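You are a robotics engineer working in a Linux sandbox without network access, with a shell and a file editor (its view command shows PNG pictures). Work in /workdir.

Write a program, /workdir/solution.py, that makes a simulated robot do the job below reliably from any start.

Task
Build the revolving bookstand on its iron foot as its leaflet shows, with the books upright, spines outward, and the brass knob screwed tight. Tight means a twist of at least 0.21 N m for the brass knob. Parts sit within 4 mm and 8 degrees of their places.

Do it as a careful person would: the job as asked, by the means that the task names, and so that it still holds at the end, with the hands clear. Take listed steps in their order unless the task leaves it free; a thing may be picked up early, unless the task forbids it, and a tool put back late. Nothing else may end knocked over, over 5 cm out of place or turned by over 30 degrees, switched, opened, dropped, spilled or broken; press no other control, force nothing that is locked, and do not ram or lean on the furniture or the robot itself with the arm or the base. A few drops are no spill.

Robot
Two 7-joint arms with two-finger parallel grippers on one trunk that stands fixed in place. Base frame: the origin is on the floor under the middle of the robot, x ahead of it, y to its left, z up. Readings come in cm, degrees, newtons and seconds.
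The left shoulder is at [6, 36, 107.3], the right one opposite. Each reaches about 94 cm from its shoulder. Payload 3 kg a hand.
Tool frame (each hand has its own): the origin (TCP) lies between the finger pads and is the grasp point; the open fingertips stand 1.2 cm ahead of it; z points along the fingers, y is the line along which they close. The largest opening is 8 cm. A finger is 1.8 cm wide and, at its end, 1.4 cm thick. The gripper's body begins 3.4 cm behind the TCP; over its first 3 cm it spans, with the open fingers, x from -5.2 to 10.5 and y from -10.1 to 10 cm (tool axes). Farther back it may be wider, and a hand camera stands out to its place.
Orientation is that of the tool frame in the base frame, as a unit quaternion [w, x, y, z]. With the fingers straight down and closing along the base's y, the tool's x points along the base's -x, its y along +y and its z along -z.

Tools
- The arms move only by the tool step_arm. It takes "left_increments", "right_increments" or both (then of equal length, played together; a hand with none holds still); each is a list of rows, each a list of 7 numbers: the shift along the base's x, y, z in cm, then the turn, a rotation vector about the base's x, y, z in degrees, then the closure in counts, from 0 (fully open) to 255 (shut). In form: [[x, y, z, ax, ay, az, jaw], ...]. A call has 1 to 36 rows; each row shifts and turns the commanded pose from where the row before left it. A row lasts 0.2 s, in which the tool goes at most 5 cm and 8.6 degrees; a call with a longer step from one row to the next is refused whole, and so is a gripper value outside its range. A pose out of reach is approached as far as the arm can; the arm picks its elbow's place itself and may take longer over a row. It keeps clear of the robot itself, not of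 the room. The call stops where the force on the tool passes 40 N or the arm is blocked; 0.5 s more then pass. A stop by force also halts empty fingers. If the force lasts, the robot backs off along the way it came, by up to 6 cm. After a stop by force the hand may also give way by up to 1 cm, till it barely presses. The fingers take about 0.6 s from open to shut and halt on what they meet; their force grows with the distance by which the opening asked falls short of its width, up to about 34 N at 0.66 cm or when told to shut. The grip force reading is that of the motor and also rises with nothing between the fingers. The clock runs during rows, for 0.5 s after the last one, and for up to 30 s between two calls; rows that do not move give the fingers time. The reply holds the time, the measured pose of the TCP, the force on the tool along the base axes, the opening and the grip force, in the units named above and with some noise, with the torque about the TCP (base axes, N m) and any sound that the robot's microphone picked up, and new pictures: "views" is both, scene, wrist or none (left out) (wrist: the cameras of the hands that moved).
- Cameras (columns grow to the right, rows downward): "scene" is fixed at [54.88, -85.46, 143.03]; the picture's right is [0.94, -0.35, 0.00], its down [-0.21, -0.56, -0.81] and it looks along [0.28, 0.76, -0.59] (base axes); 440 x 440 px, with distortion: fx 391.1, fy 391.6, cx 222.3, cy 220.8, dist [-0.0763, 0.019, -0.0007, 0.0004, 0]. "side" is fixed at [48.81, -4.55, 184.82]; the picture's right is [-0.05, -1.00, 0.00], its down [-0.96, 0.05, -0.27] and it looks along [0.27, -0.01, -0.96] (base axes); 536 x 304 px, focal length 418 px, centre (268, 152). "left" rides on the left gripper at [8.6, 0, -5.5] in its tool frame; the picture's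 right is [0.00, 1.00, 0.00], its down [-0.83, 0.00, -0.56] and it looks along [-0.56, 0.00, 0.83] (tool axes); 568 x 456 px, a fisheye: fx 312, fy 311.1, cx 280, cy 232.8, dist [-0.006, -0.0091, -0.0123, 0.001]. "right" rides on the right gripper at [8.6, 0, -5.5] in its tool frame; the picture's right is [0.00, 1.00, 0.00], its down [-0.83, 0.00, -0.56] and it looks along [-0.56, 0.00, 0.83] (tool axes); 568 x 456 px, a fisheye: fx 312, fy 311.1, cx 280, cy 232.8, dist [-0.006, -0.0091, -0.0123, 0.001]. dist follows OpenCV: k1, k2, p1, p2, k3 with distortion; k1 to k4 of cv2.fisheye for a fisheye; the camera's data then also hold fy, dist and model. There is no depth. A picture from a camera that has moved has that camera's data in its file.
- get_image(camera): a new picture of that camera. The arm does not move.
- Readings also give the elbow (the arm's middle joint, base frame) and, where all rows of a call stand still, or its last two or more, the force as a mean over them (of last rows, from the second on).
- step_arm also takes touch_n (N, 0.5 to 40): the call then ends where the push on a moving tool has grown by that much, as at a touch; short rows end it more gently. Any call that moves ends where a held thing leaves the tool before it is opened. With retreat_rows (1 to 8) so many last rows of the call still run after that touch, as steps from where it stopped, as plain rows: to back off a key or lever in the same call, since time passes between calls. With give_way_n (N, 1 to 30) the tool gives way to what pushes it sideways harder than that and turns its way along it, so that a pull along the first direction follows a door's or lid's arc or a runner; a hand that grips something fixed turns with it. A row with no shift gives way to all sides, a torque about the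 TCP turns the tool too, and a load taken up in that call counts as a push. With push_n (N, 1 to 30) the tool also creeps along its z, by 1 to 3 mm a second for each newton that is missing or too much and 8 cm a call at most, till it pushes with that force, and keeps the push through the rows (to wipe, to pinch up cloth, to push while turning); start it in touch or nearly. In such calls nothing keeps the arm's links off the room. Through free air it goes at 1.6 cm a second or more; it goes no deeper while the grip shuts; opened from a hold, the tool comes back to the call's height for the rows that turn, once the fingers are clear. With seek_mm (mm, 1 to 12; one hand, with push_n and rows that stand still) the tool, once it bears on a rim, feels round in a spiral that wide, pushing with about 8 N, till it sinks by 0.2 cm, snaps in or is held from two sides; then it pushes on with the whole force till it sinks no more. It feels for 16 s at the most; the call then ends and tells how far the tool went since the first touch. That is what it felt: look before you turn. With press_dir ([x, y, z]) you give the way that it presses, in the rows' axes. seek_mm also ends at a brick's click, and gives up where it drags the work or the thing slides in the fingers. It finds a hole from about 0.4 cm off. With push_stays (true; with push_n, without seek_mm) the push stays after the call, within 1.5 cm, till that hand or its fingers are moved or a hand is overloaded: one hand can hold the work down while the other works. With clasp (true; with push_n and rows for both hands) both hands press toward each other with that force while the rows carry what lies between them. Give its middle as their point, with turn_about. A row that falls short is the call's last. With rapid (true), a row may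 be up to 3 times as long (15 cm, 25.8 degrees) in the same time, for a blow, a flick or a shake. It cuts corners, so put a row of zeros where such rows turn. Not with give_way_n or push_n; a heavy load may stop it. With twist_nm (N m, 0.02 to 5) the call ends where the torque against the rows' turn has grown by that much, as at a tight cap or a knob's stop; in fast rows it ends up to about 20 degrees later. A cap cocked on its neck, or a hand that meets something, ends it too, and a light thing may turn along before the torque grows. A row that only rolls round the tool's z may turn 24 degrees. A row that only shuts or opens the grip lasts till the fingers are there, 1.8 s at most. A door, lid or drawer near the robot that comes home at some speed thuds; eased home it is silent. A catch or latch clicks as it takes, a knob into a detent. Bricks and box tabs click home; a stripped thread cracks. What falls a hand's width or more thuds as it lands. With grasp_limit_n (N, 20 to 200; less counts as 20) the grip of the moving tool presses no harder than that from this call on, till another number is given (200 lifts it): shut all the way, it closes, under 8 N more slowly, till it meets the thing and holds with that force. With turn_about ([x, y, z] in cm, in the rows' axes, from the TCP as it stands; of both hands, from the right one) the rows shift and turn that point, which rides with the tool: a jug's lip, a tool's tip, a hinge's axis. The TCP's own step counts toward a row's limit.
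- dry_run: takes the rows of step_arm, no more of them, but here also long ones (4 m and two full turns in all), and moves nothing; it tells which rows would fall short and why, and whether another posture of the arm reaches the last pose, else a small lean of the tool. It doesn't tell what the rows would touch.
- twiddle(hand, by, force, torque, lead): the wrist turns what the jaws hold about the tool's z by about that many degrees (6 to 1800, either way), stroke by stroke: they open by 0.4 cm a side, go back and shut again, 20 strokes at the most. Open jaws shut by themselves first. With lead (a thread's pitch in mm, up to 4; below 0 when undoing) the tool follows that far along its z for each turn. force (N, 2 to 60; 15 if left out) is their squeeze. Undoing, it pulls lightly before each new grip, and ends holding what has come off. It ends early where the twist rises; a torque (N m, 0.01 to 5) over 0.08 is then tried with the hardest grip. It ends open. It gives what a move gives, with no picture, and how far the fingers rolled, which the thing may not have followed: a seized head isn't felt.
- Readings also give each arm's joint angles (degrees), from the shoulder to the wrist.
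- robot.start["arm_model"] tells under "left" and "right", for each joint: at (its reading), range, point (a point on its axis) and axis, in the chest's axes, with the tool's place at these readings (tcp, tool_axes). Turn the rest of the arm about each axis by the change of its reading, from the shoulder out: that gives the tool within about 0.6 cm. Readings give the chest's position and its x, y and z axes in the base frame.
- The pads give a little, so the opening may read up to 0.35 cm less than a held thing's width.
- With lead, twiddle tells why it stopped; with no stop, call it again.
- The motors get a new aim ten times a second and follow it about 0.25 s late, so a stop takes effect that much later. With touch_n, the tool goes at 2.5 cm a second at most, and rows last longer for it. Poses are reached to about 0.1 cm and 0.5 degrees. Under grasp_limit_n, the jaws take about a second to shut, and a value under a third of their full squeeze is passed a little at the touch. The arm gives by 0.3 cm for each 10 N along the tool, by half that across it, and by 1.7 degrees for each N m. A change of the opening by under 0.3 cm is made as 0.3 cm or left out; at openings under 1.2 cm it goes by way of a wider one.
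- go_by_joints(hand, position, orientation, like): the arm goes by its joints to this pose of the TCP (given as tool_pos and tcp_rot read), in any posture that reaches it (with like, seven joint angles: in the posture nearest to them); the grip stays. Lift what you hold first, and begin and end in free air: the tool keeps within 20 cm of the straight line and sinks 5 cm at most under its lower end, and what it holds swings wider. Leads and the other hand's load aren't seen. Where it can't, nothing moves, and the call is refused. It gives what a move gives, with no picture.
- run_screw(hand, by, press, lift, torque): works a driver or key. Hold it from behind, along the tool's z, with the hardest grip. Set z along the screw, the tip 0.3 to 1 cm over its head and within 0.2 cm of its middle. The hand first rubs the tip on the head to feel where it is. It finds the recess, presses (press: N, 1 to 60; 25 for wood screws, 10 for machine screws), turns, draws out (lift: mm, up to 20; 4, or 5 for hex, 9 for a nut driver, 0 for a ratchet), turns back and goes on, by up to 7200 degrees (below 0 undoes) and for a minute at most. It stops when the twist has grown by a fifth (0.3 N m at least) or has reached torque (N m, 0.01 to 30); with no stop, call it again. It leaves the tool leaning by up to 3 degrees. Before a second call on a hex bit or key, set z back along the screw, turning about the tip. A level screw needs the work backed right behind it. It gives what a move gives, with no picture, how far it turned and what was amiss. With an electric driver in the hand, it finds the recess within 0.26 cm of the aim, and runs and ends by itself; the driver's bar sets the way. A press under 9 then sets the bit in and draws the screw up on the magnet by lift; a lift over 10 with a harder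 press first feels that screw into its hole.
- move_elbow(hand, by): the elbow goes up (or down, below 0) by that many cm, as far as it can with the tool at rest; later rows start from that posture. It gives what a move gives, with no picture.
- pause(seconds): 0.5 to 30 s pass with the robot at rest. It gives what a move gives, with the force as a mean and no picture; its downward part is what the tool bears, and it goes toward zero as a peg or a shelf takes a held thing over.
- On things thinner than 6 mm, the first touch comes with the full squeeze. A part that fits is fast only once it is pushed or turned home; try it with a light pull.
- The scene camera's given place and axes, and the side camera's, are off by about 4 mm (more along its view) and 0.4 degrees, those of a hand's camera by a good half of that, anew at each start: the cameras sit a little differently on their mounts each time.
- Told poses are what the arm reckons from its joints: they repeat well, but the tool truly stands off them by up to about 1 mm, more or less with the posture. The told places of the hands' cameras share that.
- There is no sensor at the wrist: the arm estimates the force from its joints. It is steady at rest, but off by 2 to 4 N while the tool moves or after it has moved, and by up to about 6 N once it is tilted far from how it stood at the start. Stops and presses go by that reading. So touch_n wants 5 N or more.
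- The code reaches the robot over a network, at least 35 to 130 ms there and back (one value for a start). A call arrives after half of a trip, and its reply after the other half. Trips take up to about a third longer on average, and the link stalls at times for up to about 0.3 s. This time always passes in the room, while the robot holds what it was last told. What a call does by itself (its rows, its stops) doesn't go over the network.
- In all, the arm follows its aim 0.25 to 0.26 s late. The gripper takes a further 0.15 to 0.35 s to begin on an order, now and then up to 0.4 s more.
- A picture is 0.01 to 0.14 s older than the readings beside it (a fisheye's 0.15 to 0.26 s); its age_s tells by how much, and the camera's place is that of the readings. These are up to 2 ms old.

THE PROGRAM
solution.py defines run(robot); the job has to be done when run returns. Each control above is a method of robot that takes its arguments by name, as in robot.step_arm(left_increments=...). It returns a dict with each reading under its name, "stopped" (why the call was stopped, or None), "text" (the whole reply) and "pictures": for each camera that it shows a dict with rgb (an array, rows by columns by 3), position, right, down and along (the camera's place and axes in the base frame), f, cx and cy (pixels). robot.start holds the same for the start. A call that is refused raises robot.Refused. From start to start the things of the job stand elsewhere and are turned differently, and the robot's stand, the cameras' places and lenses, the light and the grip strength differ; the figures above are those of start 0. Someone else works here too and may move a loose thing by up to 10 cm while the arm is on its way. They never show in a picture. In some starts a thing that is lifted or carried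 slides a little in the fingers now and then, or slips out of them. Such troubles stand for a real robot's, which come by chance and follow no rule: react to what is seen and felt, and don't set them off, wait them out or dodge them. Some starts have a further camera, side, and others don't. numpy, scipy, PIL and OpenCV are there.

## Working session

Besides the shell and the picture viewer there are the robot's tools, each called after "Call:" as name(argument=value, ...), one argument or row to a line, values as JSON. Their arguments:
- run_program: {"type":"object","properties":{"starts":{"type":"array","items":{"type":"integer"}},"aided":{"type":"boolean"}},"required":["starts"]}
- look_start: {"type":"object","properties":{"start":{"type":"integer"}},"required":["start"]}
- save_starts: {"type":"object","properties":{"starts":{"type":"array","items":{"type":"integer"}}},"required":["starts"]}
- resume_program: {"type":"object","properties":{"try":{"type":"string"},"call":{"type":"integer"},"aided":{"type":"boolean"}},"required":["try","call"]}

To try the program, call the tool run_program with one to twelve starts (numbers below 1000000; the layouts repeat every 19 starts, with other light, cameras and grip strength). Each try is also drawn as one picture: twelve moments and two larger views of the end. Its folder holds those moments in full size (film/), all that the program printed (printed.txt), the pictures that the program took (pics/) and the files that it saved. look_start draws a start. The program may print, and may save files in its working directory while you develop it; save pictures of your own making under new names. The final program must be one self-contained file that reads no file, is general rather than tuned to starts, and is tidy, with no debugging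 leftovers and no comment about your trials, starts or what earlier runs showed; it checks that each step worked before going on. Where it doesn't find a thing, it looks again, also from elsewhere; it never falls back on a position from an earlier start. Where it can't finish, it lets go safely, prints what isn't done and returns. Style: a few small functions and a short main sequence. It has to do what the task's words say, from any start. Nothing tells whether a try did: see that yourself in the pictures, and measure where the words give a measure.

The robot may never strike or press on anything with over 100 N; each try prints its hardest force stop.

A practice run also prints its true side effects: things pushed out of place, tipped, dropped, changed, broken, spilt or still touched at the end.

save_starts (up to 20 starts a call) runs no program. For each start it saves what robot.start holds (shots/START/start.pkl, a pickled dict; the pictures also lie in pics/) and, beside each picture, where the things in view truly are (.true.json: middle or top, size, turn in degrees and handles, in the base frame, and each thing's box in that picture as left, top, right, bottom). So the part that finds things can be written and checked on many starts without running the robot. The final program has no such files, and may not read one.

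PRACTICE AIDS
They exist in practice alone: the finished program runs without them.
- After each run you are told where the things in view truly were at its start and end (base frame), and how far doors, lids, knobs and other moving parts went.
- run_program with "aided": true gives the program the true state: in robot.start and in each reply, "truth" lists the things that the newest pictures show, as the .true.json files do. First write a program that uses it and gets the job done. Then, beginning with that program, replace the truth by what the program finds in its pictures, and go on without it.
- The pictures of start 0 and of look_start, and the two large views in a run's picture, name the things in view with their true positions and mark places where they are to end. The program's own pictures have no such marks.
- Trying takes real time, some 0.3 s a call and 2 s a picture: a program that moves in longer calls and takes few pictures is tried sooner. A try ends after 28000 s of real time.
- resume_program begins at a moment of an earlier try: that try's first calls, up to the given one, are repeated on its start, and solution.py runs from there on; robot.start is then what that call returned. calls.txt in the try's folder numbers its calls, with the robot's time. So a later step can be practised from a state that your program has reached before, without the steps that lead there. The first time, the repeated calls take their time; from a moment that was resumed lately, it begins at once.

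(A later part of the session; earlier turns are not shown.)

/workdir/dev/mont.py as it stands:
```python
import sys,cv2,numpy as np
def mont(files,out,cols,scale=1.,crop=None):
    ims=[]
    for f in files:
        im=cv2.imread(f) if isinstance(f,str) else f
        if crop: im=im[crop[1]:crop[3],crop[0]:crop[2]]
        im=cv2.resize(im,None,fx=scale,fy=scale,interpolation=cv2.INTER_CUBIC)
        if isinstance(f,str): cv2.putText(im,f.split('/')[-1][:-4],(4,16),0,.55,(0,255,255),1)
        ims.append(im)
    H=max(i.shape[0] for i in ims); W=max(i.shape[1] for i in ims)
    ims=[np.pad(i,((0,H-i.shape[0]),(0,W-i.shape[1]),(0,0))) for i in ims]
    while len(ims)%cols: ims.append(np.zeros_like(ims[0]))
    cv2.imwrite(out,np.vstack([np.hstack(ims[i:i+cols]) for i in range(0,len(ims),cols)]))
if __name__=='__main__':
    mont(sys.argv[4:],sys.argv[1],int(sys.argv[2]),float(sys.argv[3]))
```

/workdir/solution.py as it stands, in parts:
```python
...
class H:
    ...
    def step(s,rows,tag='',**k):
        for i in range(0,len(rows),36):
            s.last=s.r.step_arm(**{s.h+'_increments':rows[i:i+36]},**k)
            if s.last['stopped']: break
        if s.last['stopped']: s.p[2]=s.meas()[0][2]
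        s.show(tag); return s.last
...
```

View /workdir/runs/018_start19/film.png

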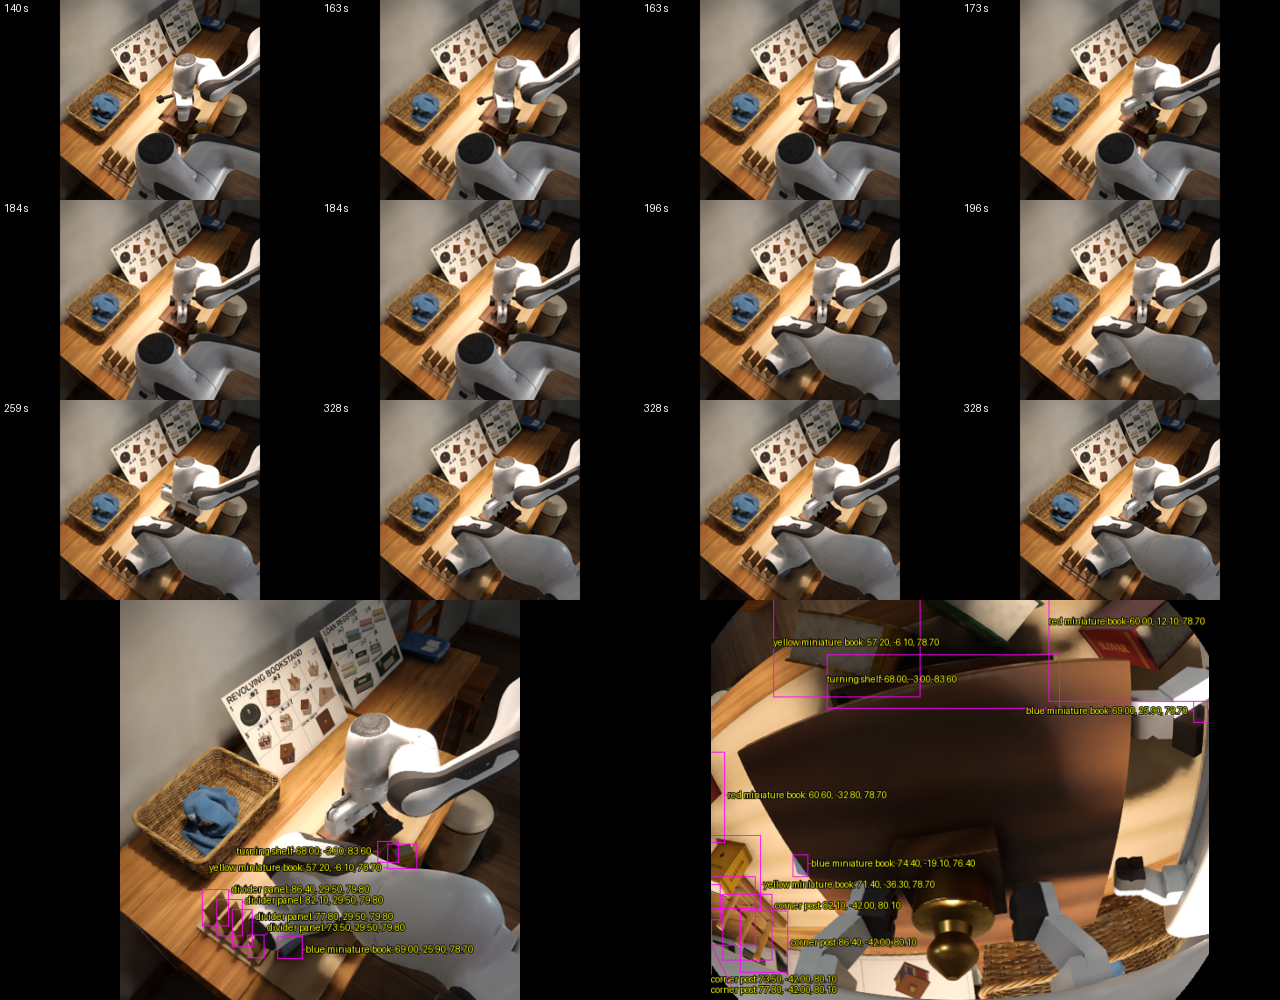

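```bash
cd /workdir; ls runs/018_start19/pics runs/018_start19; cat dev/cam.py; cat dev/meas.py
```

```text
runs/018_start19:
calls.txt
film
film.png
pics
printed.txt
solution.py

runs/018_start19/pics:
123_right.json
123_right.png
128_left.json
128_left.png
131_left.json
131_left.png
132_side.json
132_side.png
135_side.json
135_side.png
138_side.json
138_side.png
139_right.json
139_right.png
140_left.json
140_left.png
import numpy as np, cv2, json, pickle
def loadpic(path):
    p=json.load(open(path[:-4]+'.json')); p['rgb']=cv2.imread(path)[:,:,::-1].copy(); return p
def axes(p):
    M=np.array([p['right'],p['down'],p['along']],float)
    u,_,v=np.linalg.svd(M); return u@v
def project(p,X):
    X=np.asarray(X,float); c=(X-np.asarray(p['position']))@axes(p).T
    fx=p['f']; fy=p.get('fy',fx); m=p.get('model')
    if m=='fisheye':
        r=np.hypot(c[...,0],c[...,1])+1e-12; t=np.arctan2(r,c[...,2]); k=p['dist']
        td=t*(1+k[0]*t**2+k[1]*t**4+k[2]*t**6+k[3]*t**8)
        x=c[...,0]/r*td; y=c[...,1]/r*td
    else:
        x=c[...,0]/c[...,2]; y=c[...,1]/c[...,2]
        if m=='radial':
            k1,k2,p1,p2,k3=p['dist']; r2=x*x+y*y; g=1+k1*r2+k2*r2**2+k3*r2**3
            x,y=x*g+2*p1*x*y+p2*(r2+2*x*x), y*g+p1*(r2+2*y*y)+2*p2*x*y
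    return np.stack([p['cx']+fx*x,p['cy']+fy*y],-1)
def ray(p,uv):
    uv=np.asarray(uv,float); fx=p['f']; fy=p.get('fy',fx); m=p.get('model')
    x=(uv[...,0]-p['cx'])/fx; y=(uv[...,1]-p['cy'])/fy
    if m=='fisheye':
        td=np.hypot(x,y)+1e-12; t=td.copy(); k=p['dist']
        for _ in range(20): t=td/(1+k[0]*t**2+k[1]*t**4+k[2]*t**6+k[3]*t**8)
        d=np.stack([x/td*np.sin(t),y/td*np.sin(t),np.cos(t)],-1)
    else:
        if m=='radial':
            k1,k2,p1,p2,k3=p['dist']; x0,y0=x,y
            for _ in range(20):
                r2=x*x+y*y; g=1+k1*r2+k2*r2**2+k3*r2**3
                x,y=(x0-2*p1*x*y-p2*(r2+2*x*x))/g,(y0-p1*(r2+2*y*y)-2*p2*x*y)/g
        d=np.stack([x,y,np.ones_like(x)],-1); d/=np.linalg.norm(d,axis=-1,keepdims=True)
    return d@axes(p)
def onz(p,uv,z):
    d=ray(p,uv); o=np.asarray(p['position']); return o+d*((z-o[2])/d[...,2])[...,None]
def tri(obs):
    A=np.zeros((3,3)); b=np.zeros(3)
    for p,uv in obs:
        d=ray(p,uv); M=np.eye(3)-np.outer(d,d); A+=M; b+=M@np.asarray(p['position'])
    return np.linalg.solve(A,b)
def ortho(p,z,x0,x1,y0,y1,s,interp=cv2.INTER_CUBIC):
    """top view, up=+x, left=+y; s px/cm"""
    xs=x1-(np.arange(int((x1-x0)*s))+.5)/s; ys=y1-(np.arange(int((y1-y0)*s))+.5)/s
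    X,Y=np.meshgrid(xs,ys,indexing='ij'); uv=project(p,np.stack([X,Y,np.full_like(X,z)],-1)).astype(np.float32)
    return cv2.remap(p['rgb'],uv[...,0],uv[...,1],interp)
def save(path,rgb): cv2.imwrite(path,np.ascontiguousarray(rgb[:,:,::-1]) if rgb.ndim==3 else rgb)
import sys,glob; sys.path.insert(0,'/workdir/dev')
from cam import *
from mont import mont
from scipy.spatial.transform import Rotation as Rot
from scipy.optimize import least_squares
def rz(a): return Rot.from_euler('z',a,degrees=True).as_matrix()
def corr(p,c):
    q=dict(p); A=axes(p); A2=Rot.from_rotvec(c[3:],degrees=True).as_matrix()@A
    q['position']=np.array(p['position'])+np.array(c[:3])@A; q['right'],q['down'],q['along']=A2; return q
def line(a,b,n=12):
    t=(np.arange(n)+.7)/(n+.4); a=np.array(a,float); b=np.array(b,float)
    return a+t[:,None]*(b-a), np.tile((b-a)/np.linalg.norm(b-a),(n,1))
def rect(x0,x1,y0,y1,z,n=12):
    c=[(x0,y0,z),(x1,y0,z),(x1,y1,z),(x0,y1,z)]
    return [line(c[i],c[(i+1)%4],n) for i in range(4)]
def boxe(x0,x1,y0,y1,z0,z1,n=12,bottom=False):
    return rect(x0,x1,y0,y1,z1,n)+(rect(x0,x1,y0,y1,z0,n) if bottom else [])+[line((x,y,z0),(x,y,z1),n) for x in(x0,x1) for y in(y0,y1)]
def circ(x,y,z,r,n=24):
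    a=np.arange(n)*2*np.pi/n
    return [(np.c_[x+r*np.cos(a),y+r*np.sin(a),np.full(n,z)],np.c_[-np.sin(a),np.cos(a),0*a])]
def sil(x,y,z0,r0,z1,r1,eye,n=10):
    d=np.array([eye[0]-x,eye[1]-y]); d/=np.linalg.norm(d); s=np.array([-d[1],d[0]])
    return [line((*(np.array([x,y])+k*r0*s),z0),(*(np.array([x,y])+k*r1*s),z1),n) for k in(1,-1)]
def hidden(eye,P,boxes,eps=.04):
    h=np.zeros(len(P),bool); D=P-eye
    for b in boxes:
        if len(b)==6:
            lo=np.array(b[0::2])+eps; hi=np.array(b[1::2])-eps
            t0=(lo-eye)/(D+1e-12); t1=(hi-eye)/(D+1e-12)
            a=np.minimum(t0,t1).max(1); c=np.maximum(t0,t1).min(1)
        else:
            x,y,r,z0,z1=b; r-=eps; e=eye[:2]-[x,y]
            A=(D[:,:2]**2).sum(1); B=D[:,:2]@e; C=e@e-r*r; q=B*B-A*C; s=np.sqrt(np.maximum(q,0))
            t0=(z0+eps-eye[2])/D[:,2]; t1=(z1-eps-eye[2])/D[:,2]
            a=np.maximum((-B-s)/A,np.minimum(t0,t1)); c=np.where(q>0,np.minimum((-B+s)/A,np.maximum(t0,t1)),-1)
        h|=(a<c)&(a<1)&(c>0)
    return h
def selfmask():
    m=np.zeros((456,568),np.uint8)
    cv2.fillPoly(m,[np.array([(0,385),(45,395),(62,362),(105,335),(118,305),(172,305),(180,335),(172,388),(135,410),(135,425),(280,432),(428,425),(428,410),(385,388),(378,335),(385,305),(440,305),(452,335),(490,362),(505,392),(568,370),(568,456),(0,456)])],1)
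    v,u=np.mgrid[:456,:568]; m[np.hypot(u-280,v-233)>322]=1; m[:3]=1; m[:,:3]=1; m[:,-3:]=1
    return m
SM=selfmask()
def search(p,uv,nrm,R):
    if 'f32' not in p: p['f32']=cv2.GaussianBlur(p['rgb'].astype(np.float32),(0,0),.6)
    s=np.arange(-R-1,R+1.01,.5); t=np.c_[-nrm[:,1],nrm[:,0]]; prof=0
    for k in(-1.5,0,1.5):
        q=(uv[:,None]+s[None,:,None]*nrm[:,None]+k*t[:,None]).astype(np.float32)
        prof=prof+cv2.remap(p['f32'],q[...,0],q[...,1],cv2.INTER_CUBIC)/3
    g=np.linalg.norm(prof[:,2:]-prof[:,:-2],axis=-1); s=s[1:-1]
    pk=(g[:,1:-1]>=g[:,2:])&(g[:,1:-1]>g[:,:-2]); sc=np.sqrt(g[:,1:-1])*pk*np.exp(-.5*(s[1:-1]/(.7*R))**2)
    i=sc.argmax(1)+1; n=np.arange(len(uv)); a,b,c=g[n,i-1],g[n,i],g[n,i+1]
    return s[i]+.25*(a-c)/np.minimum(a-2*b+c,-1e-6), np.where(sc.max(1)>0,b,0)
def fit(pics,model,P,free,sched=(6,4,3,2,2),verbose=True):
    """model(P,eye)->(edges,boxes) in object frame; pose in P x,y,yaw ; cal c0..c5"""
    def geo(P,p,objs):
        q=corr(p,[P['c%d'%i] for i in range(6)]); out=[]
        for key,m in objs:
            R=rz(P[key+'a']); o=np.array([P[key+'x'],P[key+'y'],0]); eye=(q['position']-o)@R
            E,B=m(P,eye); X=np.vstack([e[0] for e in E]); T=np.vstack([e[1] for e in E])
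            out.append((X@R.T+o,T@R.T,eye,X,B))
        return q,out
    for R in sched:
        M=[]
        for p in pics:
            q,out=geo(P,p,model); X=np.vstack([o[0] for o in out]); T=np.vstack([o[1] for o in out]); vis=~np.concatenate([hidden(o[2],o[3],o[4]) for o in out])
            uv=project(q,X); t=project(q,X+.01*T)-uv; t/=np.linalg.norm(t,axis=1,keepdims=True); n=np.c_[-t[:,1],t[:,0]]
            ij=np.round(uv).astype(int); ins=(ij>=0).all(1)&(ij<[568,456]).all(1); vis&=ins; vis[vis]=SM[ij[vis,1],ij[vis,0]]==0
            d,g=search(p,uv,n,R); ok=vis&(g>5); M.append((ok,(uv+d[:,None]*n)[ok],n[ok],np.minimum(g[ok]/25,1),vis))
        def res(x):
            Q=dict(P); Q.update(zip(free,x)); r=[]
            for p,(ok,tg,n,w,_) in zip(pics,M):
                q,out=geo(Q,p,model); X=np.vstack([o[0] for o in out]); r.append(((project(q,X[ok])-tg)*n).sum(1)*w)
            return np.concatenate(r)
        s=least_squares(res,[P[k] for k in free],loss='cauchy',f_scale=.15*R+.1,max_nfev=6,diff_step=None,x_scale=1.)
        P.update(zip(free,s.x))
    if verbose: print('n',len(s.fun),'med',np.median(np.abs(s.fun)).round(3),{k:round(float(P[k]),3) for k in free})
    ims=[]
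    for p,m in zip(pics,M):
        q,out=geo(P,p,model); uv=project(q,np.vstack([o[0] for o in out]))[m[4]]
        if not len(uv): continue
        c=(uv.min(0)+uv.max(0))/2; h=max(40,(uv.max(0)-uv.min(0)).max()/2+12); k=300/h
        A=np.array([[k,0,300-k*c[0]],[0,k,300-k*c[1]]]); im=cv2.warpAffine((255*(p['rgb'][:,:,::-1]/255.)**.7).astype(np.uint8),A,(600,600),flags=cv2.INTER_CUBIC)
        for u in uv@A[:,:2].T+A[:,2]: cv2.circle(im,(int(u[0]*16),int(u[1]*16)),18,(0,255,0),-1,cv2.LINE_AA,4)
        ims.append(im)
    return ims
def shelf(P,eye):
    h=P['h']; z=P['zs']; c=P['c']; t=P['t']
    E=boxe(-h,h,-h,h,P['z0'],z,20)+boxe(-c,c,-c,c,z,P['zc'])+boxe(-t,t,-t,t,P['zc'],P['zt'],6)+sil(0,0,P['zt']+.2,P['rs'],P['z0']+13.1,P['rs'],eye,5)
    for k in range(4):
        R=rz(90*k)
        for a,b in rect(P['s0'],P['s1'],P['w0'],P['w1'],z,10)+circ(P['hp'],P['hp'],z,P['hr'],10): E.append((a@R.T,b@R.T))
    return E,[(-h,h,-h,h,P['z0'],z),(-c,c,-c,c,z,P['zc']),(-t,t,-t,t,P['zc'],P['zt'])]
def foot(P,eye):
    E=circ(0,0,P['fz1'],P['fr1'],60)+circ(0,0,P['fz2'],P['fr2'],50)+sil(0,0,P['fz2']+.5,P['pr'],79.2,P['pr'],eye)
    return E,[(0,0,P['fr2'],74.9,P['fz2']),(0,0,P['pr'],74.9,80)]
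```

```bash
cd /workdir
cat runs/018_start19/pics/139_right.json; echo; python3 - <<'E'
import pickle,json,glob,numpy as np
s=pickle.load(open('shots/0/start.pkl','rb'))
print(json.dumps(s['arm_model']['left']))
print({k:(v if k!='rgb' else 0) for k,v in s['pictures']['left'].items()})
B=[]
for i in range(19):
    T={}
    for f in glob.glob(f'shots/{i}/pics/*.true.json'):
        t=json.load(open(f)); t=t['things'] if isinstance(t,dict) else t
        for x in t: T[(x['name'],tuple(x['centre']))]=x
    B+=[x['centre']+[x['tilt']] for x in T.values() if 'book' in x['name']]
B=np.array(B); print(B.min(0),B.max(0))
E
cat dev/mont.py
```

```text
{"position": [59.89, -0.62, 95.92], "right": [0.278, 0.9606, 0.0023], "down": [0.8028, -0.2337, 0.5484], "along": [0.5274, -0.1506, -0.8362], "f": 312.0, "cx": 280.0, "cy": 232.8, "fy": 311.1, "dist": [-0.006, -0.0091, -0.0123, 0.001], "model": "fisheye", "age_s": 0.167}
{"at": [18.41, 1.79, 5.39, 124.32, -0.34, 53.97, 23.82], "range": [[-164.0, 164.0], [-99.0, 99.0], [-164.0, 164.0], [6.0, 174.0], [-164.0, 164.0], [-33.0, 179.0], [-209.0, 119.0]], "point": [[6.0, 36.0, 0.0], [6.0, 36.0, 0.0], [6.94, 35.69, 31.58], [14.48, 32.36, 31.33], [47.3, 17.83, 15.36], [47.3, 17.83, 15.36], [55.33, 14.28, 4.65]], "axis": [[0.0, 0.0, -1.0], [0.3159, 0.9488, 0.0], [-0.0297, 0.0099, -0.9995], [0.4036, 0.9149, -0.0029], [-0.7385, 0.3277, 0.5893], [0.4068, 0.9135, 0.0019], [0.0004, -0.0023, 1.0]], "slides": [false, false, false, false, false, false, false], "tcp": [55.33, 14.3, -5.35], "tool_axes": [[-1.0, 0.0032, 0.0005], [0.0032, 1.0, 0.0023], [-0.0004, 0.0023, -1.0]]}
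{'position': array([ 46.7 ,  14.38, 107.36]), 'right': array([0.0027, 1.    , 0.0024]), 'down': array([ 0.8272, -0.0035,  0.562 ]), 'along': array([ 5.620e-01,  5.000e-04, -8.272e-01]), 'f': 312.0, 'cx': 280.0, 'cy': 232.8, 'fy': 311.1, 'dist': array([-0.006 , -0.0091, -0.0123,  0.001 ]), 'model': 'fisheye', 'age_s': 0.22, 'rgb': 0}
[ 57.6 -47.5  78.7   0. ] [90.3 33.5 78.7  0. ]
import sys,cv2,numpy as np
def mont(files,out,cols,scale=1.,crop=None):
    ims=[]
    for f in files:
        im=cv2.imread(f) if isinstance(f,str) else f
        if crop: im=im[crop[1]:crop[3],crop[0]:crop[2]]
        im=cv2.resize(im,None,fx=scale,fy=scale,interpolation=cv2.INTER_CUBIC)
        if isinstance(f,str): cv2.putText(im,f.split('/')[-1][:-4],(4,16),0,.55,(0,255,255),1)
        ims.append(im)
    H=max(i.shape[0] for i in ims); W=max(i.shape[1] for i in ims)
    ims=[np.pad(i,((0,H-i.shape[0]),(0,W-i.shape[1]),(0,0))) for i in ims]
    while len(ims)%cols: ims.append(np.zeros_like(ims[0]))
    cv2.imwrite(out,np.vstack([np.hstack(ims[i:i+cols]) for i in range(0,len(ims),cols)]))
if __name__=='__main__':
    mont(sys.argv[4:],sys.argv[1],int(sys.argv[2]),float(sys.argv[3]))
```

```bash
mkdir -p /workdir/src; cd /workdir; cat > src/a_base.py <<'E'
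"""Build the revolving bookstand with two arms and their hand cameras.

Lengths are in cm and angles in degrees, in the base frame; poses are 4 x 4 matrices.
"""
import itertools
import time

import cv2
import numpy as np
from scipy import ndimage
from scipy.spatial.transform import Rotation


class Trouble(Exception):
    """A step didn't go as planned."""


# ---------------------------------------------------------------- geometry

def shift(x=0.0, y=0.0, z=0.0):
    pose = np.eye(4)
    pose[:3, 3] = x, y, z
    return pose


def turn(x=0.0, y=0.0, z=0.0):
    """The pose of a rotation vector."""
    pose = np.eye(4)
    pose[:3, :3] = Rotation.from_rotvec([x, y, z], degrees=True).as_matrix()
    return pose


def carry_points(pose, points):
    return points @ np.swapaxes(pose[..., :3, :3], -1, -2) + pose[..., None, :3, 3]


def nudged(pose, step):
    """The pose shifted by step[:3] and turned about its own origin by step[3:]."""
    moved = turn(*step[3:]) @ pose
    moved[:3, 3] = pose[:3, 3] + step[:3]
    return moved


def step_between(start, end):
    spin = Rotation.from_matrix(end[:3, :3] @ start[:3, :3].T)
    return np.r_[end[:3, 3] - start[:3, 3], spin.as_rotvec(degrees=True)]


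def length(vectors):
    return np.linalg.norm(vectors, axis=-1)


def unit(vectors):
    return vectors / np.maximum(length(vectors), 1e-9)[..., None]


def dot(a, b):
    return np.sum(a * b, axis=-1)


def wrap(angle, period=360):
    return (angle + period / 2) % period - period / 2


def tilt_of(pose):
    return np.degrees(np.arccos(np.clip(pose[..., 2, 2], -1, 1)))


def yaw_of(pose):
    return np.degrees(np.arctan2(pose[..., 1, 0] - pose[..., 0, 1], pose[..., 0, 0] + pose[..., 1, 1]))


UP = np.array([0.0, 0.0, 1.0])
FINGERS_DOWN = np.diag([-1.0, 1.0, -1.0, 1.0])
inverse = np.linalg.inv


def hand_pose(x, y, z, yaw=0.0, pitch=0.0):
    """Fingers down and the camera looking towards yaw; pitch leans the fingertips that way too."""
    return shift(x, y, z) @ turn(z=yaw) @ turn(y=-pitch) @ FINGERS_DOWN
E
cat > src/c_arm.py <<'E'


# ---------------------------------------------------------------- arms

class Arm:
    """One arm: where it can go, and moves that keep track of its commanded pose."""

    UPPER, FORE, FORE_BEND, WRIST_OFFSET, WRIST_TO_TCP = 32.66, 39.28, 12.1, 8.8, 21.04

    def __init__(self, robot, side):
        self.robot, self.side = robot, side
        self.sign = 1 if side == "left" else -1
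        model = robot.start["arm_model"][side]
        self.shoulder = np.add(robot.start["chest position"], model["point"][0])
        self.roll_range = model["range"][6]
        self.jaw = 0
        self.read(robot.start)
        self.aim = self.pose

    def read(self, reply):
        w, x, y, z = reply[self.side + "_tcp_rot"]
        self.pose = shift(*reply[self.side + "_tool_pos"])
        self.pose[:3, :3] = Rotation.from_quat([x, y, z, w]).as_matrix()
        self.opening = reply[self.side + "_opening"]
        self.force = np.array(reply[self.side + "_ft_force"])
        self.roll = reply[self.side + "_joint angles"][6]
        self.stopped = reply["stopped"]

    def posture(self, poses):
        """With the elbow up: the wrist's distance from the shoulder, its bend and its roll."""
        fingers = poses[..., :3, 2]
        flange = poses[..., :3, 3] - self.WRIST_TO_TCP * fingers - self.shoulder
        forearm = unit(flange * [1, 1, 0]) - 0.6 * UP
        for _ in range(4):
            outward = unit(forearm - dot(forearm, fingers)[..., None] * fingers)
            wrist = flange - self.WRIST_OFFSET * outward
            span = length(wrist)
            cosine = (span ** 2 + self.FORE ** 2 - self.UPPER ** 2) / (2 * span * self.FORE)
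            slope = np.arcsin(wrist[..., 2] / span) - np.arccos(np.clip(cosine, -1, 1)) - np.radians(self.FORE_BEND)
            forearm = unit(wrist * [1, 1, 0]) * np.cos(slope)[..., None] + UP * np.sin(slope)[..., None]
        bend = np.degrees(np.arccos(np.clip(dot(forearm, fingers), -1, 1)))
        roll = np.degrees(np.arctan2(-dot(outward, poses[..., :3, 1]), -dot(outward, poses[..., :3, 0])))
        middle = np.mean(self.roll_range)
        return span, bend, middle + wrap(self.sign * roll - middle)

    def reaches(self, poses):
        span, bend, roll = self.posture(poses)
        low, high = self.roll_range
        return (span < self.UPPER + self.FORE - 0.7) & (bend > 14) & (roll > low + 8) & (roll < high - 8)

    def coordinates(self, pose):
        """Position, lean and yaw of a hand pose, the yaw unwound as the wrist has to take it."""
        upright = pose @ FINGERS_DOWN
        bearing = pose[:2, 3] - self.shoulder[:2]
        rough = np.degrees(np.arctan2(bearing[1], bearing[0])) + self.sign * self.posture(pose)[2]
        lean = unit(np.cross(UP, upright[:3, 2]))[:2] * tilt_of(upright)
        return np.r_[pose[:3, 3], lean, rough + wrap(yaw_of(upright) - rough)]

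    def between(self, start, end, stride=2.5):
        """Poses from start to end, a row apart."""
        first, last = self.coordinates(start), self.coordinates(end)
        count = int(np.ceil(max(length((last - first)[:3]) / stride, length((last - first)[3:]) / 7.5, 1)))
        steps = np.linspace(first, last, count + 1)[1:]
        leans = Rotation.from_rotvec(steps[:, 3:] * [1, 1, 0], degrees=True)
        poses = np.tile(np.eye(4), (count, 1, 1))
        poses[:, :3, :3] = (leans * Rotation.from_rotvec(steps[:, 3:] * UP, degrees=True)).as_matrix()
        poses[:, :3, 3] = steps[:, :3]
        return poses @ FINGERS_DOWN

    def rows(self, path, stride):
        rows, last = [], self.aim
        for waypoint in path:
            for pose in self.between(last, waypoint, stride):
                rows.append([*map(float, step_between(last, pose)), self.jaw])
                last = pose
        return rows

    def move(self, *path, stride=3.5, rest=2, **options):
        """Go through the poses of path. Tells whether the arm got there without a stop."""
        rows = self.rows(path, stride) + [[0, 0, 0, 0, 0, 0, self.jaw]] * rest
        for first in range(0, len(rows), 36):
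            self.read(self.robot.step_arm(**{self.side + "_increments": rows[first:first + 36]}, **options))
            if self.stopped:
                self.aim = self.pose
                return False
        if path:
            self.aim = path[-1]
        return True

    def grip(self, opening):
        self.jaw = int(np.clip(round(255 * (1 - opening / 8)), 0, 255))
        self.move(rest=1)

    def picture(self):
        return self.robot.get_image(camera=self.side)["pictures"][self.side]


SURVEY = {"left": [(63, 36, -20), (63, 20, 0), (63, 4, 15), (77, 4, -195), (77, 20, -180), (77, 36, -155)],
          "right": [(63, -42, 20), (63, -26, 0), (63, -10, -15), (77, -10, 195), (77, -26, 180), (77, -42, 155)]}
E
cat > dev/s1.py <<'E'


def run(robot):
    arms=[Arm(robot,s) for s in('left','right')]
    park=lambda a: a.move(hand_pose(48,48*a.sign,105))
    park(arms[1])
    for a in arms:
        for x,y,yaw in SURVEY[a.side]:
            a.move(hand_pose(x,y,100,yaw,-15)); a.picture()
            print(a.side,np.round(step_between(a.aim,a.pose),2),a.stopped,np.round(a.posture(a.pose),1),a.roll)
        park(a)
E
cat src/a_base.py src/c_arm.py dev/s1.py > solution.py; python3 - <<'E'
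import pickle,sys
sys.path.insert(0,'/workdir')
from solution import *
class R: start=pickle.load(open('/workdir/shots/0/start.pkl','rb'))
for s in('left','right'):
    a=Arm(R,s); print(a.posture(a.pose),R.start[s+'_joint angles'],a.coordinates(a.pose))
    for x,y,yaw in SURVEY[s]:
        p=hand_pose(x,y,100,yaw,-15); print(np.round(a.posture(p),1),a.reaches(p),np.round(a.coordinates(p),1),np.abs(a.between(a.pose,p)[-1]-p).max())
a=Arm(R,'left');print(a.posture(hand_pose(68.03,6.3,87.22,-90.4,70.1)))
E
```

```text
(np.float64(47.7738563968142), np.float64(54.44896173359775), np.float64(23.614749363969906)) [18.4, 1.8, 5.4, 124.3, -0.3, 54.0, 23.8] [ 5.53300000e+01  1.43000000e+01  1.01960000e+02  1.14591062e-01
 -2.29182125e-04 -2.29182812e-01]
[ 55.7  73.  -16.5] True [ 63.   36.  100.    5.1  14.1 -20. ] 7.771561172376096e-16
[58.  75.1 13. ] True [ 63.  20. 100.   0.  15.   0.] 3.3306690738754696e-16
[62.5 76.4 38.1] True [ 63.    4.  100.   -3.9  14.5  15. ] 3.3306690738754696e-16
[  64.9   49.6 -168.5] True [  77.     4.   100.    -3.9  -14.5 -195. ] 1.7208456881689926e-15
[  60.    43.6 -163.6] True [  77.   20.  100.    0.  -15. -180.] 3.3306690738754696e-16
[  58.6   43.9 -147.8] True [  77.    36.   100.     6.3  -13.6 -155. ] 1.3322676295501878e-15
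(np.float64(39.08401885488123), np.float64(65.83845195560268), np.float64(-0.5308998673601195)) [0.9, -27.3, -1.3, 142.0, -0.6, 65.3, 0.0] [ 4.59200000e+01 -3.63700000e+01  1.09890000e+02  0.00000000e+00
  0.00000000e+00 -1.16573418e-14]
[ 55.8  72.5 -21.4] True [ 63.  -42.  100.   -5.1  14.1  20. ] 7.771561172376096e-16
[56.8 74.4  8.2] True [ 63. -26. 100.   0.  15.  -0.] 3.3306690738754696e-16
[60.2 74.7 33.5] True [ 63.  -10.  100.    3.9  14.5 -15. ] 3.3306690738754696e-16
[  62.6   46.3 -173.5] True [ 77.  -10.  100.    3.9 -14.5 195. ] 8.604228440844963e-16
[  58.8   42.1 -169.5] True [ 77. -26. 100.  -0. -15. 180.] 3.3306690738754696e-16
[  58.7   43.2 -153.9] True [ 77.  -42.  100.   -6.3 -13.6 155. ] 1.3322676295501878e-15
(np.float64(58.041240933363845), np.float64(67.34122693545126), np.float64(-138.7781971200099))
```

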